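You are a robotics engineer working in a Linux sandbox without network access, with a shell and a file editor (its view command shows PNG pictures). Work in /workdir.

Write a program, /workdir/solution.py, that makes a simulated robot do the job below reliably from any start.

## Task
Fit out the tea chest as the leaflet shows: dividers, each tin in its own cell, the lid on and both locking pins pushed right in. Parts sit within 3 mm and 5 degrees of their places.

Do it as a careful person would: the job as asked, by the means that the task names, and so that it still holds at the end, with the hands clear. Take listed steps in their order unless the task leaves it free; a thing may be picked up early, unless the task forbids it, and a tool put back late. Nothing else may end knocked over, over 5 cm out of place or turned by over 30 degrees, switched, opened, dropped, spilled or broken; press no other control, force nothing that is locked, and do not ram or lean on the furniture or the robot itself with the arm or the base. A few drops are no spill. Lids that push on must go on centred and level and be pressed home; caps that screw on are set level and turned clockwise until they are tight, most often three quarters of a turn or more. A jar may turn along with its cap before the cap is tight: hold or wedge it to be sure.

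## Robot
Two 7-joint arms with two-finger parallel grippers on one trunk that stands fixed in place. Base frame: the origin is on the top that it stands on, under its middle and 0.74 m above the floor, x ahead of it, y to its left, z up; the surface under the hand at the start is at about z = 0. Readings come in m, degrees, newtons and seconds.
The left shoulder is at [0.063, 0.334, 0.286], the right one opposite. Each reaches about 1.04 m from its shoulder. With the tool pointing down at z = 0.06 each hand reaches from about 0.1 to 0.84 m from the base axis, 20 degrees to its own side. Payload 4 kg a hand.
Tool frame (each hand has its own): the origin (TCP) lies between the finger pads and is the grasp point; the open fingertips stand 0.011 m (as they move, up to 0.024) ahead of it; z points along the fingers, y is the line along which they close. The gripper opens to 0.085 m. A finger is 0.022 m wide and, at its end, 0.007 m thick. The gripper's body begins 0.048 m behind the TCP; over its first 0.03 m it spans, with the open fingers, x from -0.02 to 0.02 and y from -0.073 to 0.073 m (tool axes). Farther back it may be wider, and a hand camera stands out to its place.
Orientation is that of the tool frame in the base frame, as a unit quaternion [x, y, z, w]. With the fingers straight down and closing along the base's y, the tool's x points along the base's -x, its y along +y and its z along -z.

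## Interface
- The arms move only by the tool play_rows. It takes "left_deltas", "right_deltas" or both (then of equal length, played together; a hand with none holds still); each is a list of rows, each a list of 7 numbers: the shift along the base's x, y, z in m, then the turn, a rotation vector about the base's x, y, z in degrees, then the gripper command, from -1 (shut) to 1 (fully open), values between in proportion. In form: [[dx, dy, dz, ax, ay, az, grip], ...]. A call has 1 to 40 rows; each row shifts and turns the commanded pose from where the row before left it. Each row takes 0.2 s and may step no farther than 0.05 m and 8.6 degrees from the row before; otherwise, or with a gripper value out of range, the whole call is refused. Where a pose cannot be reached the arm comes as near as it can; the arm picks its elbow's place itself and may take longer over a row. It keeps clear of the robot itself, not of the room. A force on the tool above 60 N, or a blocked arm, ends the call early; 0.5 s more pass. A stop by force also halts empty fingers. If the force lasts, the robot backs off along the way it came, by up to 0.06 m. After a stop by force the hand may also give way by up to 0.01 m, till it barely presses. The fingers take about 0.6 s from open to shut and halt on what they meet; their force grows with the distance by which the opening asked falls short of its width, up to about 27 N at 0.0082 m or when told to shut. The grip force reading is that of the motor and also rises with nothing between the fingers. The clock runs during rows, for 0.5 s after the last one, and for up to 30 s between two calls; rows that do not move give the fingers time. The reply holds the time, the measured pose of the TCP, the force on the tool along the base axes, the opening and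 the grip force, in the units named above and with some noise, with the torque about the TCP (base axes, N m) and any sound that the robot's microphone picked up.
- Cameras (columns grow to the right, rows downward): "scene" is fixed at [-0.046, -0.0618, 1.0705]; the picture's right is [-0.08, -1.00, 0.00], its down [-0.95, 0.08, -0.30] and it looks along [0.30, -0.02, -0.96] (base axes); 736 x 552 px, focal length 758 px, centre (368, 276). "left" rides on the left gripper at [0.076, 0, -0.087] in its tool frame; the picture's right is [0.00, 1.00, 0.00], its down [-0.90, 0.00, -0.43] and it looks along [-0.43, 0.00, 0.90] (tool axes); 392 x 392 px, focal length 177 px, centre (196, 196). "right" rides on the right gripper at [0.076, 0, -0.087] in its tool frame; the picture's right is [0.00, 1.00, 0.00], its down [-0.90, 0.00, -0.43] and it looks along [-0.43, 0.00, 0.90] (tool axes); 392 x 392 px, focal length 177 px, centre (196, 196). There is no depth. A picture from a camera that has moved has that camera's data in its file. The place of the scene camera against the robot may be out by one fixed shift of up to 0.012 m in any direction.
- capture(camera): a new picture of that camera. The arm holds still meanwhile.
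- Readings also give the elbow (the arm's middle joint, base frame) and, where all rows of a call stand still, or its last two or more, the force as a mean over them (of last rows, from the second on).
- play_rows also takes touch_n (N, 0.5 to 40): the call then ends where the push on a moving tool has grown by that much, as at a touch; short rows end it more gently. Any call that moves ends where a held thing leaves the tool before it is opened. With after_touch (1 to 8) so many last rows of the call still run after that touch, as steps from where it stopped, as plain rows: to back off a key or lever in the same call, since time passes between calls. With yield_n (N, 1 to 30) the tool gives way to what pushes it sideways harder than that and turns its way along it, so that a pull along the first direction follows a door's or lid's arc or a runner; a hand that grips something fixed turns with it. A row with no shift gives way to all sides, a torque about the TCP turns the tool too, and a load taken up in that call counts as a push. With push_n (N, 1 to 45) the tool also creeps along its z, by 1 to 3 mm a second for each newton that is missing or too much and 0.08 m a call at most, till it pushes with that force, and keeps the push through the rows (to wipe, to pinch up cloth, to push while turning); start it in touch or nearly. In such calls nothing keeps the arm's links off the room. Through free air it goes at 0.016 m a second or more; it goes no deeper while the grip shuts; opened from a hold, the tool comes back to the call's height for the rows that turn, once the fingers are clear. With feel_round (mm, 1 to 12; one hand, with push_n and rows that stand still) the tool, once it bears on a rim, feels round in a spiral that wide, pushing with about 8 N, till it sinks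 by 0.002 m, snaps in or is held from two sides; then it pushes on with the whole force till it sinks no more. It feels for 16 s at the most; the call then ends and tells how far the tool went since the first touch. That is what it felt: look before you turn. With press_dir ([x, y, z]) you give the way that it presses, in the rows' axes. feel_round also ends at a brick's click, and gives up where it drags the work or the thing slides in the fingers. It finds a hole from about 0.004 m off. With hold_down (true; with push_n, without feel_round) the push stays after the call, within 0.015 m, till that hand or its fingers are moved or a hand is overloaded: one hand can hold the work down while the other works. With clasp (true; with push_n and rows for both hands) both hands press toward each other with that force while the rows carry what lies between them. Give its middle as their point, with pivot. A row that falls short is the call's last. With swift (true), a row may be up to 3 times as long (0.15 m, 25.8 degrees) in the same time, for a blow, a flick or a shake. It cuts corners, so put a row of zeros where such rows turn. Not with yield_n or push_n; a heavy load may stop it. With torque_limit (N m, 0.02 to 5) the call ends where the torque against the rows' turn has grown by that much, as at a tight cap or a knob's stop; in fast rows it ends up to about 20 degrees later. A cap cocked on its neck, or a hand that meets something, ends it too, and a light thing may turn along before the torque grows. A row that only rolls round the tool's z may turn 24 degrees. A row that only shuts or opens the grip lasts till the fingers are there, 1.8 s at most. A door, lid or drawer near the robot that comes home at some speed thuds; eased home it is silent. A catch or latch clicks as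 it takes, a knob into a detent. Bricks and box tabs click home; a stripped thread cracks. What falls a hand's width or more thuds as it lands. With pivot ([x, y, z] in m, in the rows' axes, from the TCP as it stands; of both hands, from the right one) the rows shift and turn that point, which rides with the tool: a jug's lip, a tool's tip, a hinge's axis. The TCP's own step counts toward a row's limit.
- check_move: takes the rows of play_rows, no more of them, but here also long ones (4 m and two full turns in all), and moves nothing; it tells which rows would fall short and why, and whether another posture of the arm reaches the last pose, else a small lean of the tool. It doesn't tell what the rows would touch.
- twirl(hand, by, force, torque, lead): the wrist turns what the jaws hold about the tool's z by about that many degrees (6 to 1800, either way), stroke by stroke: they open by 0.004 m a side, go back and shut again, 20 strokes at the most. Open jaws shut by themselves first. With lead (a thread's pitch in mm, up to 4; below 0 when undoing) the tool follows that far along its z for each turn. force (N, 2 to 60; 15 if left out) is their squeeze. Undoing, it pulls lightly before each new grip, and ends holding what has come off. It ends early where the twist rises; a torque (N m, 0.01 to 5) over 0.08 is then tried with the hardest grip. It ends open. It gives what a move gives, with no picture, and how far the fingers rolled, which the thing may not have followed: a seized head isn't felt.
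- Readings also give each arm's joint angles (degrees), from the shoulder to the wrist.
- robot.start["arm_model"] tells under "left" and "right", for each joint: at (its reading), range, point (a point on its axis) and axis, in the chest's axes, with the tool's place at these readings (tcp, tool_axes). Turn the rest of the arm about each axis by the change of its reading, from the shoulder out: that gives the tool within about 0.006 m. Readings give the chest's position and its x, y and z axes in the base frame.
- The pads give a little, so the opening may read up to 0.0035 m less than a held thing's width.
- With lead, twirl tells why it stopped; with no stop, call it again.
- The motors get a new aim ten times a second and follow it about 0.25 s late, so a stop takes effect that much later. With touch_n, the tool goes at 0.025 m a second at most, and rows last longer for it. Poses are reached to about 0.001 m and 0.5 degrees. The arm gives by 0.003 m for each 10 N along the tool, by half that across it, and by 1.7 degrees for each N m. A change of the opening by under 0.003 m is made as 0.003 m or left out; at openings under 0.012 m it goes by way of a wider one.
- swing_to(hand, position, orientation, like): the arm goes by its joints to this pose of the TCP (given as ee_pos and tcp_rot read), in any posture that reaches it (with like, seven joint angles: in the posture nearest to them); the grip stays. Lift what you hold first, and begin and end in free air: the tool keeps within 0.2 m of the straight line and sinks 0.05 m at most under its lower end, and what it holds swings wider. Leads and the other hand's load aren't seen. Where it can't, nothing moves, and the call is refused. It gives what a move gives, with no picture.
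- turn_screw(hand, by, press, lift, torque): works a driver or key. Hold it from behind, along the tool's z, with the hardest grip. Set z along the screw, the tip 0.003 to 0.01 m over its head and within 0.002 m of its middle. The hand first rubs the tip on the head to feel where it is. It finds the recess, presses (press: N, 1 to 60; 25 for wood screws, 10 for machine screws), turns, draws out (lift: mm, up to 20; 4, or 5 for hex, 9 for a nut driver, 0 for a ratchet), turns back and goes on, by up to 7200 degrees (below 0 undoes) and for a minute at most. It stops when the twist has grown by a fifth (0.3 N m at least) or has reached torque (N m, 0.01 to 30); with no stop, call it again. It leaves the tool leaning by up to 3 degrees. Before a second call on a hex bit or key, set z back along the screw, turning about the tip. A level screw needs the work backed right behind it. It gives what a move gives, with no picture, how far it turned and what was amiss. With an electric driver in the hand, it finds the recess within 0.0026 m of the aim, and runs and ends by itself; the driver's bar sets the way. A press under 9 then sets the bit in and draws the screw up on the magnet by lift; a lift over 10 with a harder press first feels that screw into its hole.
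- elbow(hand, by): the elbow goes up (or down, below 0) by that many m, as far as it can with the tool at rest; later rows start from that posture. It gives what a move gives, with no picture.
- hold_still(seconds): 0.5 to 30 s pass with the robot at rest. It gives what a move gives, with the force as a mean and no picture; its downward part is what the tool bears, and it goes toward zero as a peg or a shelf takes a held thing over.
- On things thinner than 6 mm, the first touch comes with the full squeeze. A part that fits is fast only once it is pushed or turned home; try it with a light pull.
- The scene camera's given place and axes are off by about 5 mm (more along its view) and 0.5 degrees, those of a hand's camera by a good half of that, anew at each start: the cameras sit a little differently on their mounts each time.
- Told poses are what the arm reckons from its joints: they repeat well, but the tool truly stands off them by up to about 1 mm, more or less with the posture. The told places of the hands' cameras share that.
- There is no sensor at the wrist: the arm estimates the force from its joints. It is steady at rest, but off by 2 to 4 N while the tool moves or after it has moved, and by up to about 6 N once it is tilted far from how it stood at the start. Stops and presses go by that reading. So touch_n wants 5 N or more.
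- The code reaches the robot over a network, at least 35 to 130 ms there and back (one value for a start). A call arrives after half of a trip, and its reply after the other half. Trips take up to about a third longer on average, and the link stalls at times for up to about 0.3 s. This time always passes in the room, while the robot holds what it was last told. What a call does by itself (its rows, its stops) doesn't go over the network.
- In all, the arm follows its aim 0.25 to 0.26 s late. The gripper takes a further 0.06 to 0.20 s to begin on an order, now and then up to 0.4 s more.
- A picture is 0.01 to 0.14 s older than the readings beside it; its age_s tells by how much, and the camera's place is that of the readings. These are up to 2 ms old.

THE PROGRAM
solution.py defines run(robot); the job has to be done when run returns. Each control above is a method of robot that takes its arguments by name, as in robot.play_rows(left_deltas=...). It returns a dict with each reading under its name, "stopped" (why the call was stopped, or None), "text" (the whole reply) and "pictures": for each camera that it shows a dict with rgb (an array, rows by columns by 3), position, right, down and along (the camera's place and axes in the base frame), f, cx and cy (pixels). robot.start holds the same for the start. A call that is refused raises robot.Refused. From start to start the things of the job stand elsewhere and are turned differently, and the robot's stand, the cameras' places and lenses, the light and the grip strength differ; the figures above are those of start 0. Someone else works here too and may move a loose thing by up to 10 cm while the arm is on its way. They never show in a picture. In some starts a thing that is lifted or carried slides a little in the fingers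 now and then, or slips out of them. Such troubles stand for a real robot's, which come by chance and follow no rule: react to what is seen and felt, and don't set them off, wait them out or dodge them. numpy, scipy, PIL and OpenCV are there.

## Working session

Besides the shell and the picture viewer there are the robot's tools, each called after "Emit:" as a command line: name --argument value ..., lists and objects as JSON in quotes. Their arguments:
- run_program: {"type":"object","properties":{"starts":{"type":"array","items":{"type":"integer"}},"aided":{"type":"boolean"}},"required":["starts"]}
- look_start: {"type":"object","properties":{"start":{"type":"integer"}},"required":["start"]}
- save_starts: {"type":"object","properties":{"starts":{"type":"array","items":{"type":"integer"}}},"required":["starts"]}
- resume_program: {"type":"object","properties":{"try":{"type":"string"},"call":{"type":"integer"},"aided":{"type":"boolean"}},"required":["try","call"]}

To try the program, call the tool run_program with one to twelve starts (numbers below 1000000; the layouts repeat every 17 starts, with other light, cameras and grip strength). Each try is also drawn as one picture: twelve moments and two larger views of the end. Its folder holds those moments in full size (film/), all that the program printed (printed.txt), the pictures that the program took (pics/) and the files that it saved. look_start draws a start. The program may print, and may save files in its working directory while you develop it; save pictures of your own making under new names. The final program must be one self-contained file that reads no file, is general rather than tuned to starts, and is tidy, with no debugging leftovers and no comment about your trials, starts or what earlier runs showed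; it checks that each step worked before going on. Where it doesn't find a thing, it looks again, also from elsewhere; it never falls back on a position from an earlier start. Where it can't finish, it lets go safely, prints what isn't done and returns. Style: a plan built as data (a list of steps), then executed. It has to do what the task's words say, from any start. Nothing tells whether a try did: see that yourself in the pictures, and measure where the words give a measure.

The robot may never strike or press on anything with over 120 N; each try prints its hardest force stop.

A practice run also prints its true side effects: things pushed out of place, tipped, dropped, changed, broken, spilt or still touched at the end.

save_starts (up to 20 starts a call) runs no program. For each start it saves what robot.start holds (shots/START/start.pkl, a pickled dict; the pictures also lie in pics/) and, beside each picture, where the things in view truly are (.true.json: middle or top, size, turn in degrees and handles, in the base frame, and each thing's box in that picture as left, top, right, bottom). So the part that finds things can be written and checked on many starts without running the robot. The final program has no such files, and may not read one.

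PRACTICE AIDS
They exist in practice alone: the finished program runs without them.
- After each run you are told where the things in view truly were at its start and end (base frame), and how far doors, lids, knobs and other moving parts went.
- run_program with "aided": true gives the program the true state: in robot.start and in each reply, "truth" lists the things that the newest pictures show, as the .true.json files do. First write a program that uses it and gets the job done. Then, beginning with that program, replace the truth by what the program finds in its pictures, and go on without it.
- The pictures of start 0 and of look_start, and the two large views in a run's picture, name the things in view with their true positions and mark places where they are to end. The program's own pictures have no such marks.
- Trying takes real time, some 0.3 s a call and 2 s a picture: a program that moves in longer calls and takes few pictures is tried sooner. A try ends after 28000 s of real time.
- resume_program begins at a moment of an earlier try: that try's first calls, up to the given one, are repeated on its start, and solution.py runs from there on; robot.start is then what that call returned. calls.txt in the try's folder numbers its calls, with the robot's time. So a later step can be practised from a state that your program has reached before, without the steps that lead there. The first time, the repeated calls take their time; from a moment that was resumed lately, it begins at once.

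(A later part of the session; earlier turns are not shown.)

```bash
cd /workdir && cat src/d2_vision.py
```

```text
# ---------------------------------------------------------------- fitting shapes to pictures

Evidence = namedtuple("Evidence", "owner by_part by_camera outline offset strength length")
Found = namedtuple("Found", "T support seen")
LOOSE = np.array([0.02, 0.02, 0.02, 0.3, 0.3, 0.3])
ON_ITS_SIDE = np.array([0.02, 0.02, 0.02, 1e-3, 0.05, 0.3])
FLAT = np.array([0.02, 0.02, 1e-4, 2e-4, 2e-4, 0.3])
SEARCH = ((14, 400), (11, 120), (8, 50), (6, 24), (4, 12), (3, 8), (2, 8), (1.5, 8))
POLISH = ((4, 8), (3, 8), (2, 8), (1.5, 8), (1.5, 8))
TAPS = np.linspace(-1.5, 1.5, 19)
FAR = 9.0
SWELL = 0.6
SURE = 0.3


def band(values, lo, hi, softness):
    return np.clip(np.minimum(values - lo, hi - values) / softness + 0.5, 0, 1)


def lookup(image, uv, interpolation=cv2.INTER_LINEAR):
    """An image's values at any array of pixel positions."""
    flat = uv.reshape(-1, 2).astype(np.float32)
    padded = np.vstack([flat, np.zeros((1024 - len(flat) % 1024, 2), np.float32)]).reshape(-1, 1024, 2)
    values = cv2.remap(image, padded, None, interpolation, borderMode=cv2.BORDER_REPLICATE)
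    return values.reshape(-1, *image.shape[2:])[:len(flat)].reshape(uv.shape[:-1] + image.shape[2:])


def told_pose(picture):
    axes = np.array([picture[key] for key in ("right", "down", "along")]).T
    return pose(picture["position"], Rotation.from_matrix(axes).as_matrix())


class Camera:
    """A hand camera: how it truly sits against its told place, and its colour cast."""

    def __init__(self, mount):
        self.mount, self.correction = mount, np.eye(4)
        self.greys = []

    def balanced(self, rgb):
        """The picture scaled so that the bare table is about (1, 1, 1)."""
        pixels = cv2.blur(rgb, (3, 3))[::3, ::3].reshape(-1, 3).astype(np.float32)
        brightest = pixels.max(1)
        grey = pixels[(pixels.min(1) > 0.75 * brightest) & (brightest > 80) & (brightest < 250)]
        if len(grey) > len(pixels) / 8 or not self.greys:
            self.greys.append(np.median(grey if len(grey) else pixels, 0))
        return rgb.astype(np.float32) / np.median(self.greys, 0).astype(np.float32)


class View:
    """One picture, with the furniture and the parts of the robot that stood in its way."""

    def __init__(self, picture, camera, tool, gap, blockers):
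        self.told, self.camera, self.tool, self.gap = told_pose(picture), camera, tool, gap
        self.blockers = blockers + moved(tool, finger_boxes(gap))
        self.f, self.centre = picture["f"], np.array([picture["cx"], picture["cy"]]) - 0.5
        self.rgb = camera.balanced(np.asarray(picture["rgb"]))
        self.size = np.array(self.rgb.shape[1::-1])
        self.hsv = cv2.cvtColor(cv2.GaussianBlur(self.rgb, (0, 0), 0.8), cv2.COLOR_RGB2HSV)
        self.slopes, self.backdrop = {}, None

    @property
    def T(self):
        return self.told @ self.camera.correction

    def bearing(self, point):
        """The direction from a point to the camera."""
        return unit(self.T[:3, 3] - point)

    def pixels(self, local):
        return self.f * local[..., :2] / np.maximum(local[..., 2:], 1e-3) + self.centre

    def project(self, points):
        local = apply(inv(self.T), points)
        return self.pixels(local), local[..., 2]

    def likeness(self, colour):
        """How well each pixel suits a colour, from 0 to 1."""
        hue, spread, saturation, value = COLOURS[colour]
        h, s, v = cv2.split(self.hsv)
        return (band((h - hue + 180) % 360 - 180, -spread, spread, 6) * band(s, *saturation, 0.08)
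                * band(v, *value, 0.12))

    def slope(self, blur):
        """The colour gradient's products xx, xy and yy, in units of the picture's grain."""
        if blur not in self.slopes:
            smooth = np.sqrt(self.rgb + 0.05)
            smooth = cv2.GaussianBlur(cv2.medianBlur(smooth, 5) if blur > 1 else smooth, (0, 0), blur)
            gx, gy = (cv2.Sobel(smooth, -1, *order, ksize=1) for order in ((1, 0), (0, 1)))
            products = np.dstack([(gx * gx).sum(2), (gx * gy).sum(2), (gy * gy).sum(2)])
            self.slopes[blur] = products / np.median(products[..., 0] + products[..., 2])
        return self.slopes[blur]

    def draw_depths(self, depths, boxes):
        for box in moved(inv(self.T), boxes):
            half = box.half + box.radius * 0.9
            corners = apply(box.T, CORNERS * half)
            if corners[:, 2].max() < 0.02:
                continue
            uv = self.pixels(corners)
            (u0, v0), (u1, v1) = np.clip([uv.min(0), uv.max(0) + 2], 0, self.size).astype(int)
            u, v = ((np.arange(a, b) - c) / self.f for a, b, c in zip((u0, v0), (u1, v1), self.centre))
            enter, leave = np.float32(0), np.float32(np.inf)
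            for axis, h in zip(box.T[:3, :3].T, half):
                ray = np.add.outer(np.float32(v * axis[1]), np.float32(u * axis[0] + axis[2])) + 1e-12
                a, b = np.float32(axis @ box.T[:3, 3] - h) / ray, np.float32(axis @ box.T[:3, 3] + h) / ray
                enter, leave = np.maximum(enter, np.minimum(a, b)), np.minimum(leave, np.maximum(a, b))
            patch = depths[v0:v1, u0:u1]
            np.minimum(patch, enter, out=patch, where=(leave > enter) & (enter > 0))
        return depths

    def depths(self, boxes):
        """The depth of the nearest known thing at each pixel, with a small margin round each."""
        if self.backdrop is None:
            self.backdrop = self.draw_depths(np.full(self.size[::-1], FAR, np.float32), self.blockers)
            balls = linkage_balls(round(self.gap / MM))
            for (u, v), z, radius in zip(*self.project(apply(self.tool, balls[:, :3])), balls[:, 3]):
                if z > 0.03 and radius < 0.02:
                    cv2.circle(self.backdrop, (int(u), int(v)), int(self.f * radius / z), 0, -1)
        return cv2.erode(self.draw_depths(self.backdrop.copy(), boxes), np.ones((3, 3), np.uint8))

    def shows(self, uv, depth, depths):
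        inside = (depth > 0.02) & (uv > 3).all(-1) & (uv < self.size - 4).all(-1)
        return inside & (lookup(depths, uv, cv2.INTER_NEAREST) > depth - 3 * MM)


class Sight:
    """A view made ready for finding one colour among known things."""

    def __init__(self, view, colour, boxes):
        self.view, self.depths, self.likeness = view, view.depths(boxes), view.likeness(colour)
        self.layers = {}

    def layer(self, blur):
        if blur not in self.layers:
            self.layers[blur] = np.dstack([self.view.slope(blur), cv2.GaussianBlur(self.likeness, (0, 0), blur)])
        return self.layers[blur]

    def evidence(self, shape, poses, reach):
        """For each edge sample in sight, how far off the best picture edge lies within reach pixels."""
        view = self.view
        count = max(70, len(shape.edges.points) * 8 // max(8, len(poses)))
        points, tangents, faces, smooth, lengths = (column[:count] for column in shape.edges)
        relative = inv(view.T) @ poses
        eyes = inv(relative)[:, :3, 3]
        facing = np.einsum("hi,mki->hmk", eyes, faces) > np.einsum("mi,mki->mk", points, faces)
        outline = facing[..., 0] != facing[..., 1]
        owner, k = np.nonzero(outline | (facing[..., 0] & ~smooth))
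        R = relative[owner, :3, :3]
        local = np.einsum("nij,nj->ni", R, points[k]) + relative[owner, :3, 3]
        uv = view.pixels(local)
        ok = view.shows(uv, local[:, 2], self.depths)
        if len(shape.solids) > 1:
            ok &= ~hidden(points[k], eyes[owner], shape.solids)
        owner, k, R, local, uv = owner[ok], k[ok], R[ok], local[ok], uv[ok]

        across = np.cross(tangents[k], unit(eyes[owner] - points[k]))
        length = lengths[k] * np.linalg.norm(across, axis=1) * view.f / local[:, 2] * len(shape.edges.points) / len(points)
        across = unit(across) * np.where(np.einsum("ni,nki->n", across, faces[k]) < 0, -1, 1)[:, None]
        seen_across = np.einsum("nij,nj->ni", R, across)
        normal = unit(seen_across[:, :2])
        gain = view.f / (local[:, 2:] * np.linalg.norm(seen_across[:, :2], axis=1, keepdims=True) + 1e-9)
        return Evidence(owner, gain * np.c_[across, np.cross(points[k], across)],
                        -gain * np.c_[seen_across, np.cross(local, seen_across)], outline[owner, k],
                        *self.best_edge(uv, normal, outline[owner, k], reach), length)

    def best_edge(self, uv, normal, outline, reach):
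        """Searches along each outward normal for an edge with the part's colour on its inner side."""
        span = max(reach, 3)
        taps = (TAPS * span).astype(np.float32)
        layer = self.layer(0.8 if reach < 5 else 1.3 if reach < 10 else 2.0)
        xx, xy, yy, likeness = np.moveaxis(lookup(layer, uv[:, None] + taps[:, None] * normal[:, None]), -1, 0)
        nx, ny = normal.T[:, :, None].astype(np.float32)
        power = (nx * nx * xx + 2 * nx * ny * xy + ny * ny * yy)
        clean = np.maximum(0, 3 * power - 2 * (xx + yy))[:, 3:-3]
        inner, outer = likeness[:, :-6], likeness[:, 6:]
        suits = np.where(outline[:, None], inner * (1 - 0.55 * outer), 0.45 * np.minimum(inner, outer))
        peak = (power[:, 3:-3] >= power[:, 2:-4]) & (power[:, 3:-3] > power[:, 4:-2])
        response = peak * clean / (clean + 6) * (0.12 + 0.88 * suits)
        best = (response * np.exp(-0.5 * (taps[3:-3] / (0.7 * reach)) ** 2)).argmax(1)
        each = np.arange(len(uv))
        a, b, c = (np.sqrt(np.maximum(power[each, best + i], 0)) for i in (2, 3, 4))
        nudge = np.clip(0.5 * (a - c) / np.minimum(a - 2 * b + c, -1e-6), -0.5, 0.5)
        return taps[best + 3] + nudge * (taps[1] - taps[0]), response[each, best]


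def trust(evidence, reach):
    return evidence.length * evidence.strength / (1 + (2.5 * evidence.offset / reach) ** 2) / reach ** 2


def fit(shape, poses, sights, stages=POLISH, freedom=LOOSE):
    """Draws each pose onto the edges in the pictures, and returns the best ones in order.

    A stage is (reach in pixels, poses kept). Freedom tells how far a pose may stray, along and
    about the shape's own axes, or is the matrix of that prior. A seventh unknown is how far
    the lens makes outlines swell.
    """
    poses = np.array(poses).reshape(-1, 4, 4)
    strayed = np.zeros((len(poses), 7))
    prior = block_diag(np.diag(freedom ** -2.0) if freedom.ndim == 1 else freedom, SWELL ** -2)
    for reach, keep in stages:
        found = Evidence(*map(np.concatenate, zip(*[sight.evidence(shape, poses, reach) for sight in sights])))
        total = csr_matrix((np.ones(len(found.owner)), (found.owner, np.arange(len(found.owner)))),
                           (len(poses), len(found.owner)))
        J = np.c_[found.by_part, found.outline]
        weighted = J * trust(found, reach)[:, None]
        normal = (total @ (weighted[:, :, None] * J[:, None, :]).reshape(-1, 49)).reshape(-1, 7, 7) + prior
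        step = np.linalg.solve(normal, (total @ (weighted * found.offset[:, None]) - strayed @ prior)[..., None])[..., 0]
        left = found.offset - np.einsum("ni,ni->n", J, step[found.owner])
        seen = total @ found.length
        support = total @ (found.length * found.strength * np.exp(-0.5 * (left / (0.3 * reach + 0.3)) ** 2))
        support = support / (seen + 0.15 * seen.max() + 1e-9) * 1.15
        order = np.argsort(-support)[:keep]
        step[:, 6] = 0
        poses, strayed = (poses @ twist(step[:, :6]))[order], (strayed + step)[order]
    return [Found(*values) for values in zip(poses, support[order], seen[order])]


def weight(found):
    """The length of edge that speaks for a fit, less what would be matched by chance."""
    return (found.support - 0.15) * found.seen


def calibrate(camera, shape, T, sights):
    """Corrects a camera's mount from views all round a level shape; returns the shape's pose."""
    prior = np.diag(np.r_[FLAT, 0.003, 0.003, 0.007, [0.006] * 3] ** -2.0)
    strayed = np.r_[np.zeros(6), untwist(camera.correction)]
    for reach in (9, 7, 5, 4, 3, 2, 2, 1.5, 1.5):
        found = Evidence(*map(np.concatenate, zip(*[sight.evidence(shape, T[None], reach) for sight in sights])))
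        J = np.c_[found.by_part, found.by_camera]
        weighted = J * trust(found, reach)[:, None]
        step = np.linalg.solve(weighted.T @ J + prior, weighted.T @ found.offset - prior @ strayed)
        strayed += step
        T, camera.correction = T @ twist(step[:6]), camera.correction @ twist(step[6:])
    return T


def votes(sights, maps, points, radius):
    """How much each point looks like the middle of a patch of that radius in all of the maps."""
    total, count = np.zeros(len(points)), np.zeros(len(points))
    for sight, image in zip(sights, maps):
        view, table = sight.view, cv2.integral(image)
        uv, depth = view.project(points)
        ok = view.shows(uv, depth - radius, sight.depths)
        means = []
        for scale in (1, 3):
            half = (scale * radius * view.f / depth[ok])[:, None]
            (u0, v0), (u1, v1) = (np.clip(uv[ok] + 1 + s * half + (s > 0), 0, view.size).astype(int).T for s in (-1, 1))
            means.append((table[v1, u1] - table[v0, u1] - table[v1, u0] + table[v0, u0]) / ((u1 - u0) * (v1 - v0)))
        weight = np.minimum(1, 0.3 / depth[ok]) ** 2
        total[ok] += weight * np.sqrt(np.maximum(0, means[0] - 0.8 * means[1]))
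        count[ok] += weight
    return total / (count + 0.4)


def dark_print(sight):
    """Where dark print stands on a pale ground: all that tells a white thing from the table."""
    grey = cv2.GaussianBlur(sight.view.rgb.mean(2), (0, 0), 0.7)
    ground = cv2.morphologyEx(grey, cv2.MORPH_CLOSE, np.ones((9, 9)))
    pale = cv2.erode(cv2.morphologyEx(sight.likeness, cv2.MORPH_CLOSE, np.ones((3, 3))), np.ones((7, 7)))
    dark = cv2.morphologyEx(cv2.blur(1 - grey / (ground + 0.02), (3, 3)), cv2.MORPH_OPEN, np.ones((3, 3)))
    unexplained = cv2.erode(sight.depths, np.ones((9, 9))) >= FAR
    return unexplained * pale * np.clip(14 * dark - 0.5, 0, 1)


def lettering(T, sights):
    """How much more print shows where a tin at this pose has print than where it is plain."""
    means = []
    for patches in (TIN_PRINTED, TIN_PLAIN):
        points, normals = apply(T, patches[:, :3]), patches[:, 3:] @ T[:3, :3].T
        total, count = 0.0, 3.0
        for sight in sights:
            uv, depth = sight.view.project(points)
            facing = np.einsum("ni,ni->n", normals, sight.view.bearing(points))
            weight = sight.view.shows(uv, depth, sight.depths) * np.clip(facing - 0.25, 0, 1) * (0.2 / depth) ** 2
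            xx, _, yy = lookup(sight.view.slope(0.8), uv).T
            total, count = total + weight @ ((xx + yy) / (xx + yy + 12)), count + weight.sum()
        means.append(total / count)
    return means[0] - means[1]


def peaks(points, scores, spacing, count):
    chosen, scores = [], scores.copy()
    while len(chosen) < count and scores.max() > 0.08:
        chosen.append(points[scores.argmax()])
        scores[np.linalg.norm((points - chosen[-1])[:, :2], axis=1) < spacing] = 0
    return chosen


def guesses(shape, point, ground):
    """Poses of a shape lying in any way with its middle over a point, and level all round it."""
    poses = pose(R=[turn(EZ, yaw) for yaw in range(0, 180, 18)])[:, None] @ shape.rests
    poses[..., :2, 3] += point[:2] - apply(poses, shape.middle)[..., :2]
    ring = pose(np.array([turn(EZ, angle) @ EX * min(0.7 * shape.girth, 0.025) for angle in range(0, 360, 60)]))
    return raised(np.vstack([*poses, *(ring[:, None] @ poses[:, 0])]), ground + 5 * MM)


def settled(shape, T, slack):
    """The pose set square if it lies on a face to within slack degrees, and lifted out of the table."""
    up = T[2, :3]
    face = np.eye(3)[np.abs(up).argmax()] * np.sign(up[np.abs(up).argmax()])
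    if up @ face > np.cos(np.radians(slack)):
        T = T @ pose(shape.middle) @ twist([0, 0, 0, *np.cross(face, up)]) @ pose(-shape.middle)
    return raised(T, max(0, -lowest(T, shape.hull)))


def filled(shape, T, sights):
    """The share of a pose's inside that shows the colour sought."""
    box = shape.solids[0]
    points = apply(T @ box.T, np.random.default_rng(0).uniform(-0.95, 0.95, (150, 3)) * box.half)
    shares = []
    for sight in sights:
        uv, depth = sight.view.project(points)
        shares.append(lookup(sight.likeness, uv[sight.view.shows(uv, depth, sight.depths)]))
    shares = np.concatenate(shares)
    return shares.sum() / (len(shares) + 10)


def colour_share(colour, points, normal, views):
    """The share of some points on a flat face that shows a colour, over the views that face it."""
    shares = [lookup(view.likeness(colour), view.project(points)[0]).mean()
              for view in views if view.bearing(points[0]) @ normal > 0.3]
    return np.mean(shares) if shares else 0.0
```

```bash
cd /workdir && cat src/e_kin.py src/f_arm.py src/g_parts.py
```

```text
# ---------------------------------------------------------------- kinematics

def spin(axis, angles):
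    """Rotation matrices about one axis, for an array of angles in radians."""
    K = np.cross(np.eye(3), axis)
    a = np.asarray(angles)[..., None, None]
    return np.eye(3) + np.sin(a) * K + (1 - np.cos(a)) * (K @ K)


def euler_zyz(R, sign):
    return np.stack([np.arctan2(sign * R[..., 1, 2], sign * R[..., 0, 2]),
                     sign * np.arccos(np.clip(R[..., 2, 2], -1, 1)),
                     np.arctan2(sign * R[..., 2, 1], -sign * R[..., 2, 0])], -1)


class Chain:
    """Forward and inverse kinematics of one arm. Joint angles are in degrees."""

    def __init__(self, model, origin):
        self.limits = np.array(model["range"], float)
        self.axes = unit(model["axis"])
        self.points = np.array(model["point"]) + origin
        rotation = Rotation.from_matrix(np.array(model["tool_axes"]).T).as_matrix()
        self.tool = pose(np.array(model["tcp"]) + origin, rotation)
        self.tool, self.points, self.axes = self.forward(-np.array(model["at"]))
        self.signs = np.sign(self.axes[:, 1] + self.axes[:, 2])
        self.shoulder = np.r_[self.points[0, :2], self.points[1, 2]]
        self.upper, self.fore = np.diff(self.points[[1, 3, 5], 2])
        self.hand = self.tool[2, 3] - self.points[5, 2]

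    def forward(self, q):
        """The tool's pose and each joint's point and axis, for any array of postures."""
        q = np.radians(q)
        R = np.broadcast_to(np.eye(3), q.shape[:-1] + (3, 3))
        t = np.zeros(q.shape[:-1] + (3,))
        points, axes = [], []
        for j in range(7):
            points.append(R @ self.points[j] + t)
            axes.append(R @ self.axes[j])
            R = R @ spin(self.axes[j], q[..., j])
            t = points[-1] - R @ self.points[j]
        T = np.zeros(q.shape[:-1] + (4, 4))
        T[..., :3, :3] = R @ self.tool[:3, :3]
        T[..., :3, 3] = R @ self.tool[:3, 3] + t
        T[..., 3, 3] = 1
        return T, np.stack(points, -2), np.stack(axes, -2)

    def settle(self, q, T, steps=4):
        """The postures nearest to q that reach the poses T, and the distance left."""
        for _ in range(steps):
            now, points, axes = self.forward(q)
            D = T[..., :3, :3] @ np.swapaxes(now[..., :3, :3], -1, -2)
            angle = 0.5 * (D[..., [2, 0, 1], [1, 2, 0]] - D[..., [1, 2, 0], [2, 0, 1]])
            error = np.concatenate([T[..., :3, 3] - now[..., :3, 3], 0.3 * angle], -1)
            Jt = np.concatenate([np.cross(axes, now[..., None, :3, 3] - points), 0.3 * axes], -1)
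            gram = np.swapaxes(Jt, -1, -2) @ Jt + 1e-4 * np.eye(6)
            q = q + np.degrees(Jt @ np.linalg.solve(gram, error[..., None]))[..., 0]
        return q, np.linalg.norm(error, axis=-1)

    def postures(self, T, swivels):
        """Postures for the poses T: one for each elbow swivel and shoulder branch."""
        T = T[..., None, :, :]
        span = T[..., :3, 3] - self.hand * T[..., :3, 2] - self.shoulder
        d = np.clip(np.linalg.norm(span, axis=-1, keepdims=True), 0.15, self.upper + self.fore - 0.002)
        n = unit(span)
        along = (self.upper ** 2 - self.fore ** 2 + d ** 2) / (2 * d)
        up = unit(EZ - n * n[..., 2:])
        psi = np.radians(swivels)[:, None]
        elbow = along * n + np.sqrt(self.upper ** 2 - along ** 2) * (np.cos(psi) * up + np.sin(psi) * np.cross(n, up))
        z, fore = unit(elbow), unit(d * n - elbow)
        y = unit(np.cross(z, fore))
        upper = np.stack([np.cross(y, z), y, z], -1)
        bend = np.arccos(np.clip((z * fore).sum(-1), -1, 1))
        wrist = np.swapaxes(upper @ spin(EY, bend), -1, -2) @ T[..., :3, :3] @ self.tool[:3, :3].T
        q = np.concatenate([np.concatenate([euler_zyz(upper, s), bend[..., None], euler_zyz(wrist, 1)], -1)
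                            for s in (1, -1)], -2)
        return np.degrees(q) * self.signs

    def slack(self, q):
        """Degrees left to the nearest joint limit."""
        return np.minimum(q - self.limits[:, 0], self.limits[:, 1] - q).min(-1)


# ---------------------------------------------------------------- moving one arm

SWIVELS = np.array([0.0, 15, -15, 30, -30, 48, -48])
JOINT_WEIGHTS = np.array([1.0, 1.0, 0.7, 0.7, 0.4, 0.4, 0.25])
PARKED = np.array([0.0, -12, 0, 50, 0, 62, 0])
CLUTTER_TOP, CRUISE = 0.09, 0.106
LINK_RADII = np.array([0.05, 0.05, 0.05, 0.07, 0.048, 0.045, 0.045, 0.062])


class Slipped(Setback):
    """The held part has left the fingers."""


class Arm:
    """One arm: its readings, its plain moves and its routes past the obstacles."""

    def __init__(self, robot, name, readings):
        self.robot, self.name, self.readings = robot, name, readings
        self.chain = Chain(robot.start["arm_model"][name], np.array(robot.start["chest position"]))
        self.side = np.sign(self.chain.shoulder[1])
        self.opening = FULL_GAP
        self.load, self.least_gap = None, 0.0
        shoulder = self.chain.shoulder
        self.column = [capsule(shoulder * (1, 1, 0), shoulder, 0.05), capsule(shoulder - 0.03 * EZ, shoulder, 0.07)]

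    def read(self, key):
        return np.array(self.readings[f"{self.name}_{key}"], float)

    @property
    def q(self):
        return self.read("joint angles")

    @property
    def T(self):
        return pose(self.read("ee_pos"), Rotation.from_quat(self.read("tcp_rot")).as_matrix())

    @property
    def gap(self):
        return float(self.read("finger_gap"))

    @property
    def parked(self):
        return np.r_[(PARKED * self.chain.signs)[:6], self.q[6]]

    def links(self, q):
        points = self.chain.forward(q)[1]
        return self.column + [capsule(points[1], points[3], 0.06), capsule(points[3], points[5], 0.055)]

    def body(self, q):
        """The whole arm in a posture, as an obstacle for the other one."""
        return self.links(q) + moved(self.chain.forward(q)[0], PALM + finger_boxes(self.gap))

    def balls(self):
        """The hand with what it holds, in the tool frame."""
        balls = hand_balls(self.gap)
        return balls if self.load is None else np.vstack([balls, self.load])

    # ---- plain moves

    def call(self, control, **arguments):
        reply = getattr(self.robot, control)(**arguments)
        self.readings.update({key: value for key, value in reply.items() if key.startswith(HANDS)})
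        stopped = reply["stopped"]
        if self.load is not None and (self.gap < self.least_gap or "left the tool" in (stopped or "")):
            self.load = None
            raise Slipped("it slipped out of the fingers")
        return stopped

    def rows(self, shift, rotation, step, turn_step):
        count = int(max(1, np.ceil(np.linalg.norm(shift) / step), np.ceil(np.linalg.norm(rotation) / turn_step)))
        row = [*(np.asarray(shift) / count), *(np.asarray(rotation) / count), 2 * self.opening / FULL_GAP - 1]
        return [[float(value) for value in row] for _ in range(count)]

    def play(self, rows, **guards):
        for i in range(0, len(rows), 40):
            stopped = self.call("play_rows", **{f"{self.name}_deltas": rows[i:i + 40]}, **guards)
            if stopped:
                return stopped
        return None

    def shift(self, shift, rotation=(0, 0, 0), step=0.02, **guards):
        """A straight move by so much. Returns why it was stopped, if it was."""
        return self.play(self.rows(shift, rotation, step, 5.0), **guards)

    def way_to(self, T):
        now = self.T
        return T[:3, 3] - now[:3, 3], Rotation.from_matrix(T[:3, :3] @ now[:3, :3].T).as_rotvec(degrees=True)

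    def move(self, T, step=0.02, **guards):
        return self.shift(*self.way_to(T), step=step, **guards)

    def go(self, T, step=0.02, **guards):
        """A straight move through what should be free air, repeated until the tool is there."""
        for _ in range(4):
            stopped = self.move(T, step, **guards)
            if stopped:
                raise Setback(f"the {self.name} hand met something")
            length, angle = apart(self.T, T)
            if length < 0.25 * MM and angle < 0.2:
                return
        if length > 2 * MM or angle > 1.5:
            raise Setback(f"the {self.name} hand fell short of its aim")

    def rise(self):
        """Lifts the hand straight up until it is over everything on the table."""
        height = CRUISE - lowest(self.T, self.balls())
        if height > 2 * MM:
            self.shift(height * EZ)

    def set_gap(self, gap):
        self.opening = float(np.clip(gap, 0, FULL_GAP))
        return self.play(self.rows(np.zeros(3), np.zeros(3), 1, 1) * 2)

    def swing(self, q):
        T = self.chain.forward(q)[0]
        return self.call("swing_to", hand=self.name, position=T[:3, 3].tolist(),
                         orientation=Rotation.from_matrix(T[:3, :3]).as_quat().tolist(), like=q.tolist())

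    # ---- postures and routes

    def link_room(self, q, walls):
        """The clearance of the upper arm and the forearm."""
        points = self.chain.forward(q)[1]
        shoulder, elbow, wrist = (points[..., j, None, :] for j in (1, 3, 5))
        t = np.array([0.25, 0.5, 0.75, 1.0])[:, None]
        fore = elbow + t * (wrist - elbow)
        centres = np.concatenate([shoulder + t * (elbow - shoulder), fore], -2)
        return np.minimum(clearance(centres, LINK_RADII, walls), clearance(fore, LINK_RADII[4:], self.column))

    def postures(self, tracks, walls):
        """For each track of poses, the best posture at its first pose and how awkward the track is.

        The elbow keeps its swivel along a track. A track that cannot be followed costs infinity.
        """
        tracks = np.asarray(tracks)
        q = self.chain.postures(tracks, SWIVELS)
        span = np.linalg.norm(tracks[..., :3, 3] - self.chain.hand * tracks[..., :3, 2] - self.chain.shoulder, axis=-1)
        slack = self.chain.slack(q).min(1)
        fit = (slack > 4) & (np.abs(q[..., 2]) < 125).all(1) & (np.abs(np.diff(q, axis=1)) < 70).all((1, 3))
        fit &= (span < self.chain.upper + self.chain.fore - 0.008).all(1)[:, None]
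        room = np.zeros(fit.shape)
        if fit.any():
            room[fit] = self.link_room(np.swapaxes(q, 1, 2)[fit], walls).min(1)
        wrist_slack = 175 - np.abs(q[..., 6]).max(1)
        cost = (np.maximum(0, 16 - slack) / 12 + np.maximum(0, 30 - wrist_slack) / 30 + (0.04 - room) * 30
                + np.tile(np.abs(SWIVELS), 2) / 60 + np.abs(q[:, 0, :, 2]) / 150
                + np.maximum(0, 15 - q[..., 5].min(1)) / 20)
        cost = np.where(fit & (room > 0.012), cost, np.inf)
        best, each = cost.argmin(1), np.arange(len(tracks))
        return q[each, 0, best], cost[each, best]

    def effort(self, q, start=None):
        return np.linalg.norm((q - (self.q if start is None else start)) * JOINT_WEIGHTS, axis=-1) / 100

    def leg_room(self, a, b, walls, things):
        q = np.linspace(a, b, 3 + int(np.abs((b - a) * np.maximum(JOINT_WEIGHTS, 0.5)).max() / 2))
        hand = room_for(self.chain.forward(q)[0], self.balls(), walls + things + self.column, 0.025)
        return np.minimum(hand, self.link_room(q, walls))

    def detours(self, start, goal):
        yield []
        ends = np.array([start, goal])
        T = self.chain.forward(ends)[0]
        inward = unit((self.chain.shoulder + (0.35, -0.1 * self.side, 0) - T[:, :3, 3]) * (1, 1, 0))
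        for height, pull in ((0.03, 0), (0.07, 0.02), (0.12, 0.06), (0.2, 0.12)):
            high = self.chain.settle(ends, pose(height * EZ + pull * inward) @ T, 8)[0]
            middle = high.mean(0)
            top = self.chain.settle(middle, raised(self.chain.forward(middle)[0], height), 8)[0]
            yield from ([high[0]], [high[1]], [high[0], high[1]], [high[0], top, high[1]])
            for swing, lean, bend in ((0, 5, 95), (35, 10, 90), (60, 10, 85), (15, -5, 70)):
                ready = np.array([-self.side * swing, lean, 0, bend, 0, 80, 0]) * self.chain.signs
                for wrist in (start[6], goal[6]):
                    yield [high[0], np.r_[ready[:6], wrist], high[1]]

    def route(self, goal, walls, things):
        """Postures that lead to the goal with room to spare, or None."""
        start = self.q
        need = [min(0.012, self.leg_room(q, q, walls, things).min() - 2 * MM) for q in (start, goal)]
        for vias in self.detours(start, goal):
            stops = [start, *vias, goal]
            if vias and self.chain.slack(np.array(vias)).min() < 2:
                continue
            needs = [need[0]] + [0.012] * len(vias) + [need[1]]
            if all(self.leg_room(a, b, walls, things).min() > min(m, n)
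                   for a, b, m, n in zip(stops, stops[1:], needs, needs[1:])):
                return stops[1:]
        return None

    def travel(self, goal, walls, things):
        """Swings to a posture. False where there is no route or the robot refuses it."""
        stops = self.route(goal, walls, things)
        if stops is None:
            return False
        for stop in stops:
            start = self.q
            count = 1 + int(np.abs(stop - start)[:6].max() / 65)
            for q in np.linspace(start, stop, count + 1)[1:]:
                try:
                    stopped = self.swing(q)
                except self.robot.Refused:
                    return False
                if stopped:
                    raise Setback(f"the {self.name} arm was stopped on its way: {stopped}")
        return True


# ---------------------------------------------------------------- the parts and the plan

Grip = namedtuple("Grip", "T width cost by_feel")


def pinches(tip, closing, approach, width, cost=0.0, by_feel=False):
    """The tool, either way round, with the ends of its pads on both sides of a point given in mm.

    A grip by feel first sets the fingertips down beside the part to learn the height.
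    """
    place = np.multiply(tip, MM) - approach * fingertip(width * MM)
    return [Grip(pose(place, np.array([np.cross(y, approach), y, approach]).T), width * MM, cost, by_feel)
            for y in (closing, -closing)]


def leaning(closing, angle):
    return turn(closing, angle) @ -EZ


TIN_GRIPS = [grip for closing, width in ((EX, 47), (EY, 37)) for angle in range(-180, 180, 15)
             for height, cost in ((21.5, 0.5), (17.5, 0), (6, 0), (-6, 0), (-17.5, 0.2))
             if abs(angle) < 35 and height > 10 or abs(angle) > 20 and height < 20
             for grip in pinches((0, 0, height), closing, leaning(closing, angle), width, cost)]
DIVIDER_GRIPS = [grip for angle in range(-45, 46, 15) for height, cost in ((4, 0), (9, 0.5))
                 for grip in pinches((0, 0, height), EY, leaning(EY, angle), 4.6, cost)]
LID_GRIPS = [grip for closing in (turn(EZ, yaw) @ EY for yaw in range(0, 180, 30)) for angle in (0, 15, -15)
             for grip in pinches((0, 0, 54), closing, leaning(closing, angle), 26, abs(angle) / 15)]
PIN_GRIPS = [grip._replace(cost=abs(angle) / 5 + 2 * (grip.T[0, 0] < 0)) for angle in (0, 20, -20)
             for grip in pinches((13.5, 0, -2.5), EY, leaning(EY, angle), 12, by_feel=True)]


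class Kind(NamedTuple):
    """How one kind of part is found and fitted. Directions and poses are in its own frame."""
    shape: Shape
    heights: tuple  # at which its middle is sought
    lookalikes: np.ndarray  # poses that a first fit may have mistaken for the right one
    freedom: np.ndarray = LOOSE
    slack: float = 4  # a smaller tilt than this is taken for none
    rival: Shape = None  # another part of the same colour
    holder: list = []  # the rack or cradle that it comes in
    grips: list = []
    openings: tuple = (18 * MM, 9 * MM)  # how much wider than the part the fingers come to it
    way_out: np.ndarray = EZ
    stroke: float = 0.052  # from just outside its place to home
    play: float = 1.3 * MM  # the step of the search for its place
    firm: float = 16  # newtons that press it home
    push_point: tuple = (0, 0, 0)  # for the shut fingertips, in mm


QUARTER_TURNS = pose(R=[LEVEL, turn(EZ, 90)])
THE_CHEST = Kind(CHEST, (0.035,), QUARTER_TURNS, FLAT)
LONG = Kind(LONG_DIVIDER, (0.006, 0.022, 0.04), pose(np.outer(np.arange(-70, 71, 10) * MM, EX)), rival=SHORT_DIVIDER,
            holder=[block((-46, -26, -29), (46, 26, -8))], grips=DIVIDER_GRIPS, play=0.7 * MM, push_point=(0, 0, 20))
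SHORT = LONG._replace(shape=SHORT_DIVIDER, rival=LONG_DIVIDER)
TEA_TIN = Kind(TIN, (0.025, 0.044, 0.062, 0.071), QUARTER_TURNS, grips=TIN_GRIPS, push_point=(0, 0, TIN_HALF[2]))
THE_LID = Kind(LID, (0.04,), QUARTER_TURNS, slack=2, grips=LID_GRIPS, openings=(26 * MM,), stroke=0.04,
               push_point=(0, 0, KNOB_TOP))
LOCKING_PIN = Kind(PIN, (0.006, 0.018), pose([0 * EX, PIN_HEAD * MM * EX], [LEVEL, HALF_TURN]), ON_ITS_SIDE, 14,
                   holder=[block((2, -12, -19), (13, 12, -7))], grips=PIN_GRIPS,
                   openings=(7 * MM,), way_out=EX, stroke=0.018, firm=10, push_point=(PIN_HEAD + 11, 0, -7))

Step = namedtuple("Step", "name kind colour place")


def in_chest(x, y, z, yaw):
    """A pose in the chest's frame, from mm: x runs from the brass plate to the back, y to the left."""
    return pose(np.multiply((x, y, z), MM), turn(EZ, yaw))


def tin_step(colour, x, y):
    return Step(f"{colour} tin", TEA_TIN, colour, in_chest(x, y, CHEST_FLOOR + TIN_HALF[2], 90))


# In the leaflet's order. The outer tins of a row go in first, which leaves room for the fingers.
PLAN = [
    Step("back long divider", LONG, "maple", in_chest(22.5, 0, CHEST_FLOOR + 20, 90)),
    Step("front long divider", LONG, "maple", in_chest(-22.5, 0, CHEST_FLOOR + 20, 90)),
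    Step("left short divider", SHORT, "maple", in_chest(0, 27.5, CHEST_FLOOR + 20, 0)),
    Step("right short divider", SHORT, "maple", in_chest(0, -27.5, CHEST_FLOOR + 20, 0)),
    tin_step("red", 45, 55), tin_step("yellow", 45, -55), tin_step("blue", 45, 0),
    tin_step("green", 0, 55), tin_step("orange", 0, -55), tin_step("black", 0, 0),
    tin_step("purple", -45, 55), tin_step("pink", -45, -55), tin_step("white", -45, 0),
    Step("lid", THE_LID, "walnut", in_chest(0, 0, LID_SEAT, 0)),
    Step("left pin", LOCKING_PIN, "ivory", in_chest(0, LID_HALF[1], LID_SEAT + HOLE_HEIGHT, 90)),
    Step("right pin", LOCKING_PIN, "ivory", in_chest(0, -LID_HALF[1], LID_SEAT + HOLE_HEIGHT, -90)),
]


class Part:
    """A thing of the job and where it is believed to be: on the table, in a hand or in the chest."""

    def __init__(self, step):
        self.name, self.kind, self.colour, self.place = step
        self.shape = self.kind.shape
        self.carrier, self.local = None, None

    @property
    def T(self):
        return self.local if self.carrier is None else self.carrier.T @ self.local

    @property
    def middle(self):
        return apply(self.T, self.shape.middle)

    @property
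    def boxes(self):
        return [] if self.local is None else moved(self.T, self.shape.solids)

    def believe(self, T, carrier=None):
        self.carrier, self.local = carrier, T if carrier is None else inv(carrier.T) @ T
```

```bash
cd /workdir && cat src/h_bench.py
```

```text
# ---------------------------------------------------------------- looking at the bench

# What the hands keep out of, in mm from the chest: two walls, the leaflet and the corner with the cruet stand.
FURNITURE = [block((400, -900, -100), (600, 900, 1500)), block((-900, -800, -100), (900, -595, 1500)),
             Box(pose((0.285, 0.03, 0.133), turn(EY, 36)), np.array([0.012, 0.23, 0.175])),
             block((215, -570, 0), (400, -250, 32)), block((240, -480, 0), (335, -335, 90))]
# Where nothing is sought or put down: round the cruet stand and off the table's edges.
OUT_OF_BOUNDS = [block((192, -570, 0), (400, -250, 30)),
                 block((-1500, -900, -100), (-385, 1500, 0)), block((-1500, 590, -100), (900, 1500, 0))]
WORK_AREA = np.array([(-0.37, -0.57), (0.33, 0.58)])
CLUTTER = block((-2, -2, -1), (2, 2, CLUTTER_TOP), 1)
MAT_TOP = 9 * MM
PLATE = patch(14, [(-78.5, z) for z in (16, 19, 22)], -EY)[:, :3] @ turn(EZ, 90)

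BEARINGS = np.array([EZ] + [turn(EZ, azimuth) @ turn(EY, slant) @ EZ for slant in (18, 35, 50, 65)
                            for azimuth in range(0, 360, 30)])
SPOTS = np.array([(0, -0.25), (0.4, -0.2), (-0.4, -0.2), (0, -0.55), (0, 0.05)])
SPOT_COSTS = np.array([0, 0.3, 0.3, 0.3, 0.3])


def aimed(z):
    return Rotation.align_vectors([z], [EZ])[0].as_matrix()


CAMERA_TURNS = np.array([[[aimed(-bearing) @ turn(EZ, roll) @ aimed([*spot, 1]).T for roll in range(0, 360, 30)]
                          for spot in SPOTS] for bearing in BEARINGS])


def degrees_from(direction):
    return np.degrees(np.arccos(np.clip(BEARINGS @ unit(direction), -1, 1)))


def unlike(views, point):
    """A cost for each bearing that is close to one of these views."""
    return sum((np.maximum(0, 48 - degrees_from(view.bearing(point))) / 8 for view in views), np.zeros(len(BEARINGS)))


def grid(lo, hi, step):
    x, y = np.meshgrid(*(np.arange(a, b, step) for a, b in zip(lo, hi)))
    return np.c_[x.ravel(), y.ravel(), np.zeros(x.size)]


class Bench:
    """The arms, their cameras and what they have seen."""

    def __init__(self, robot):
        self.robot = robot
        readings = {key: value for key, value in robot.start.items() if key.startswith(HANDS)}
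        self.arms = [Arm(robot, name, readings) for name in HANDS]
        self.cameras = {arm: Camera(inv(arm.T) @ told_pose(robot.start["pictures"][arm.name])) for arm in self.arms}
        self.chest = Part(Step("chest", THE_CHEST, "walnut", np.eye(4)))
        self.parts = [Part(step) for step in PLAN]
        self.lid = next(part for part in self.parts if part.kind is THE_LID)
        self.furniture = [block((450, -900, 0), (900, 900, 280))]
        self.backdrop, self.fixtures = [], []
        self.area = np.array([(0.0, -0.6), (0.6, 0.6)])
        self.flat = np.zeros((0, 3))
        self.surveys = 0

    def other(self, arm):
        return self.arms[1 - self.arms.index(arm)]

    def by_distance(self, point):
        return sorted(self.arms, key=lambda arm: abs(arm.chain.shoulder[1] - point[1]))

    def things(self, *left_out):
        return [box for part in [self.chest, *self.parts] if part not in left_out for box in part.boxes]

    def walls(self, arm, parked=False):
        """All that an arm's links must miss; the other arm counts as it stands, or as parked."""
        other = self.other(arm)
        return self.furniture + MAST + other.body(other.parked if parked else other.q)

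    # ---- getting about

    def travel(self, arm, q):
        held = [part for part in self.parts if part.carrier is arm]
        return arm.travel(q, self.walls(arm), self.things(*held) + [CLUTTER])

    def park(self, arm):
        if np.abs(arm.q - arm.parked).max() < 8:
            return
        arm.rise()
        for _ in range(3):
            if self.travel(arm, arm.parked):
                return
            arm.shift(0.05 * unit(EZ - arm.T[:3, 2]))
        raise Setback(f"the {arm.name} arm finds no way out")

    def capture(self, arm):
        picture = self.robot.capture(camera=arm.name)["pictures"][arm.name]
        other = self.other(arm)
        blockers = self.backdrop + MAST + other.body(other.q) + arm.links(arm.q)
        return View(picture, self.cameras[arm], arm.T, arm.gap, blockers)

    def look(self, arm, point, reach, costs, subject=None, spot_costs=SPOT_COSTS):
        """Pictures a point from about so far, along the cheapest clear bearing. None if the arm cannot."""
        if arm.opening < FULL_GAP:
            arm.rise()
            arm.set_gap(FULL_GAP)
        walls, things = self.walls(arm), self.things(subject)
        eyes = point + np.multiply.outer(reach * np.array([1, 1.3]), BEARINGS)
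        marks = point + np.vstack([np.zeros(3), CORNERS[1::2] * 12 * MM])
        marks = np.broadcast_to(marks[:, None, None], (len(marks), *eyes.shape))
        costs = costs + 5 * hidden(marks, eyes, walls + arm.column + things).mean(0) + np.array([[0], [0.8]])
        poses = pose(eyes[:, :, None, None], CAMERA_TURNS) @ inv(self.cameras[arm].mount)
        costs = (costs[..., None, None] + spot_costs[:, None]).repeat(poses.shape[3], -1).ravel()
        poses = poses.reshape(-1, 4, 4)
        costs = costs + tilt(poses) / 45 + apart(arm.T, poses)[1] / 250
        costs[lowest(poses, arm.balls()[::4]) < CRUISE] = np.inf
        order = np.argsort(costs)[:np.isfinite(costs).sum()]
        for batch in np.array_split(order, 1 + len(order) // 250)[:8]:
            q, awkward = arm.postures(poses[batch, None], walls)
            total = costs[batch] + awkward + arm.effort(q)
            clear = (i for i in np.argsort(total)[:np.isfinite(total).sum()]
                     if room_for(poses[batch[i]], arm.balls(), walls + things + arm.column) > 0.018)
            for i in islice(clear, 4):
                if self.travel(arm, arm.chain.settle(q[i], poses[batch[i]])[0]):
                    return self.capture(arm)
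        return None

    def look_with_either(self, arms, point, reach, costs, subject=None):
        for arm in arms:
            self.park(self.other(arm))
            view = self.look(arm, point, reach, costs, subject)
            if view:
                return view
        raise Setback("neither camera can get a view")

    # ---- telling things in pictures

    def sights(self, part, views):
        return [Sight(view, part.colour, self.things(part)) for view in views]

    def seeds(self, part, sights, area, count):
        """The likeliest places of a part's middle, each with the height of what it would lie on."""
        girth = part.shape.girth
        ground = grid(*area, np.clip(0.6 * girth, 4 * MM, 15 * MM))
        if part is not self.chest:
            tops = [Box(holder.T, np.array([0.1, 0.115, 1])) for holder in (self.chest, self.lid) if holder.boxes]
            ground = np.vstack([ground, ground[least_distance(tops, ground) < 0] + 0.052 * EZ])
        points = np.vstack([ground + height * EZ for height in part.kind.heights])
        free = least_distance(self.things(part) + self.backdrop + MAST, points) > min(0.7 * girth, 0.012)
        points = np.c_[points, np.tile(ground[:, 2], len(part.kind.heights))][free]
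        if part.colour == "white":
            scores = votes(sights, [dark_print(sight) for sight in sights], points[:, :3], 0.6 * girth)
        else:
            scores = votes(sights, [sight.likeness for sight in sights], points[:, :3], girth)
        return peaks(points, scores, max(1.7 * girth, 0.02), count)

    def merit(self, part, found, sights):
        """How well a fit is borne out by its edges, its colour and its print."""
        merit = found.support * np.sqrt(filled(part.shape, found.T, sights))
        if part.kind is TEA_TIN:
            merit *= min(1.0, (0.25 if part.colour == "white" else 0.6) + 2 * abs(lettering(found.T, sights)))
        return merit

    def refine(self, part, poses, sights):
        """The best fit that grows from some poses, or None if it is another part or clashes with one."""
        shape, kind = part.shape, part.kind
        stages = SEARCH[2:] if kind is LOCKING_PIN else SEARCH
        first = fit(shape, poses, sights, stages, kind.freedom)[0]
        poses = first.T @ kind.lookalikes
        found = max(first, fit(shape, poses, sights, SEARCH[2:], kind.freedom)[0], key=weight)
        if kind.rival and weight(fit(kind.rival, poses, sights, SEARCH[2:], kind.freedom)[0]) > weight(found):
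            return None
        T = found.T
        if kind is TEA_TIN and lettering(T, sights) + 0.1 * T[2, 2] < 0:
            T = T @ pose(R=turn(EX, 180))
        core = apply(T, shape.core)
        if least_distance(self.things(part), core).min() < -1 * MM:
            return None
        return found._replace(T=settled(shape, T, kind.slack))

    def recognise(self, part, views, area, count, least):
        """Seeks a part in an area of the table. Its pose, or None if nothing has the least merit."""
        sights = self.sights(part, views)
        starts = [guesses(part.shape, seed, seed[3]) for seed in self.seeds(part, sights, area, count)]
        if part.boxes:
            starts.insert(0, np.vstack([part.T[None], guesses(part.shape, part.middle, 0.0)]))
        best = None
        for poses in starts:
            found = self.refine(part, poses, sights)
            merit = self.merit(part, found, sights) if found else 0
            if merit > least:
                best, least = found.T, merit
            if best is not None and least > SURE:
                break
        return best

    def around(self, part):
        return np.clip(part.middle[:2] + [[-0.15], [0.15]], *self.area)

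    def track(self, part, views, stages=POLISH):
        """Fits a part where it is believed to be. Returns the fit and its merit."""
        sights = self.sights(part, views)
        found = fit(part.shape, part.T, sights, stages, part.kind.freedom)[0]
        return found, self.merit(part, found, sights)

    # ---- the chest

    def find_chest(self):
        """Finds the chest from high up, and with it the furniture."""
        for arm in self.arms:
            x, _, z = arm.T[:3, 3]
            arm.shift(max(0, 0.36 - z) * EZ, step=0.04)
            arm.shift(min(0, 0.4 - x) * EX, step=0.04)
        views = [self.capture(arm) for arm in self.arms]
        for y in (0, 0.15, -0.15, 0.35, -0.35):
            point = np.array([0.27, y, 0.03])
            views = views[-3:] + [self.look_with_either(self.by_distance(point), point, 0.42, degrees_from(EZ) / 10)]
            T = self.recognise(self.chest, views, self.area, 4, 0.2)
            if T is not None:
                break
        else:
            raise Setback("the chest is nowhere to be seen")
        self.chest.believe(levelled(nearest(T @ CHEST.symmetries, np.eye(4)), 0))
        origin = pose(self.chest.T[:3, 3])
        self.furniture, self.area = moved(origin, FURNITURE), WORK_AREA + origin[:2, 3]
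        feet = [Box(pose(arm.chain.shoulder * (1, 1, 0)), np.array([0.06, 0.06, 0.004])) for arm in self.arms]
        self.backdrop = self.furniture + moved(origin, OUT_OF_BOUNDS) + feet

    def calibrate(self, arm):
        """Learns how a camera sits on its hand from views all round the chest, and finds the chest's front."""
        views = []
        for i, azimuth in enumerate(range(0, 360, 45)):
            bearing = turn(EZ, arm.side * azimuth) @ turn(EY, (18, 40)[i % 2]) @ EZ
            spot_costs = 2.0 * (np.arange(len(SPOTS)) != (1, 0, 2, 3)[i % 4])
            view = self.look(arm, self.chest.middle, 0.21, degrees_from(bearing) / 12, self.chest, spot_costs)
            views += [view] if view else []
        self.follow_chest(views[-2:])
        sights = [sight for sight in self.sights(self.chest, views)
                  if fit(CHEST, self.chest.T, [sight], SEARCH[2:], FLAT)[0].support > 0.2]
        if len(sights) < 3:
            raise Setback("the chest was not seen often enough")
        ways = levelled(calibrate(self.cameras[arm], CHEST, self.chest.T, sights), 0) @ CHEST.symmetries
        brass = [colour_share("brass", apply(T, PLATE), -T[:3, 0], views) for T in ways]
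        self.chest.believe(ways[int(brass[1] > brass[0] + 0.4)])

    def follow_chest(self, views):
        """Brings the chest's place up to date, by its lid once that is on. False if it isn't seen."""
        part = self.lid if self.lid.carrier is self.chest else self.chest
        sights = self.sights(part, views)
        found = fit(part.shape, part.T, sights, SEARCH[3:], FLAT)[0]
        if found.seen < 150:
            return False
        if found.support < 0.22:
            poses = pose(grid(*self.around(part), 0.025)) @ levelled(part.T, part.T[2, 3])
            poses[:, :2, 3] -= part.T[:2, 3]
            poses = poses[:, None] @ pose(R=[turn(EZ, yaw) for yaw in range(-45, 46, 15)])
            bare = [Sight(view, part.colour, [box for other in self.parts if other.carrier is not self.chest
                                              for box in other.boxes]) for view in views]
            found = fit(part.shape, poses, bare, SEARCH, FLAT)[0]
            if found.support < 0.2:
                return False
        self.chest.believe(levelled(found.T if part is self.chest else found.T @ inv(part.local), 0))
        return True

    # ---- the loose parts

    def survey(self, calibrating=False):
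        """Looks over the whole table, each time from other places, and seeks every loose part anew."""
        (x0, y0), (x1, y1) = self.area
        bearing = turn(EZ, 130 * self.surveys) @ turn(EY, 25 * bool(self.surveys)) @ EZ
        self.surveys += 1
        views = []
        for arm in self.arms:
            self.park(self.other(arm))
            if calibrating:
                self.calibrate(arm)
            for along, out in ((0.65, 0.2), (0.65, 0.62), (0.45, 0.75), (0.25, 0.62), (0.25, 0.2)):
                point = np.array([x0 + along * (x1 - x0), (y0 + y1 + arm.side * out * (y1 - y0)) / 2, 0.03])
                views.append(self.look(arm, point, 0.31, degrees_from(bearing) / 15))
        views = [view for view in views if view]
        self.follow_chest(views)
        loose = [part for part in self.parts if part.carrier is None]
        for part in loose:
            part.believe(None)
        for part in sorted(loose, key=lambda part: (part.colour in ("white", "ivory"), -part.shape.girth)):
            part.believe(self.recognise(part, views, self.area, 7, 0.13))
        if calibrating:
            self.fixtures = [box for part in loose if part.boxes for box in moved(part.T, part.kind.holder)]
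        self.flat = self.flat_spots(views)

    def flat_spots(self, views):
        """Points with nothing but table, or nothing but mat, for some way round."""
        spots = []
        ring = np.array([turn(EZ, 40 * i) @ EX * 0.048 * (1 - i % 3 / 3) for i in range(27)])
        for height in (0, MAT_TOP):
            points = grid(*self.area, 0.015) + height * EZ
            total, count = np.zeros((2, len(points), len(ring)))
            for view in views:
                uv, depth = view.project(points[:, None] + ring)
                shown = view.shows(uv, depth, view.depths(self.things()))
                suits = view.likeness("mat") if height else band(view.hsv[..., 1], -1, 0.17, 0.04)
                total, count = total + shown * lookup(suits, uv), count + shown
            spots.append(points[(total >= 0.55 * count).all(1) & ((count > 0).mean(1) > 0.7)])
        return np.vstack(spots)

    def locate(self, part):
        """Looks at a part from near by, until views from different sides agree. Returns those views."""
        views = []
        for _ in range(10):
            if not part.boxes:
                self.survey()
                views = []
                if not part.boxes:
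                    raise Setback("it is nowhere to be seen")
            middle = part.middle
            costs = unlike(views, middle)
            if part.kind is TEA_TIN and len(views) > 1:
                costs += np.minimum(*(degrees_from(s * part.T[:3, 2]) for s in (1, -1))) / 20
            reach = 0.15 + 0.7 * np.abs(part.shape.hull[:, :2]).max() + 0.02 * (part.kind is TEA_TIN)
            views = views[-2:] + [self.look_with_either(self.by_distance(middle), middle, reach, costs, part)]
            if len(views) < 2:
                continue
            T = self.recognise(part, views, self.around(part), 4, 0.15)
            if T is None:
                if len(views) > 2:
                    part.believe(None)
                continue
            part.believe(T)
            views = [view for view in views if self.bears_out(view, part)] if self.bears_out(views[-1], part) else []
            sure = part.kind is not TEA_TIN or lettering(T, self.sights(part, views)) > 0.12 or len(views) > 2
            if len(views) > 1 and sure and np.linalg.norm(part.middle - middle) < 0.04:
                self.refresh(part, views)
                return views
        raise Setback("no two views of it agree")

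    def bears_out(self, view, part):
        found, merit = self.track(part, [view], POLISH[2:])
        shift = apply(found.T, part.shape.middle) - part.middle
        return merit > 0.09 and np.linalg.norm(np.cross(shift, view.bearing(part.middle))) < 4 * MM

    def refresh(self, subject, views):
        """Checks that the neighbours of a part still are where they were."""
        for part in self.parts:
            if part is subject or part.carrier or not part.boxes or np.linalg.norm(part.middle - subject.middle) > 0.2:
                continue
            found, merit = self.track(part, views)
            if merit < 0.13 and found.seen > 100:
                T = self.recognise(part, views, self.around(part), 3, 0.17)
                part.believe(part.T if T is None else T)
```

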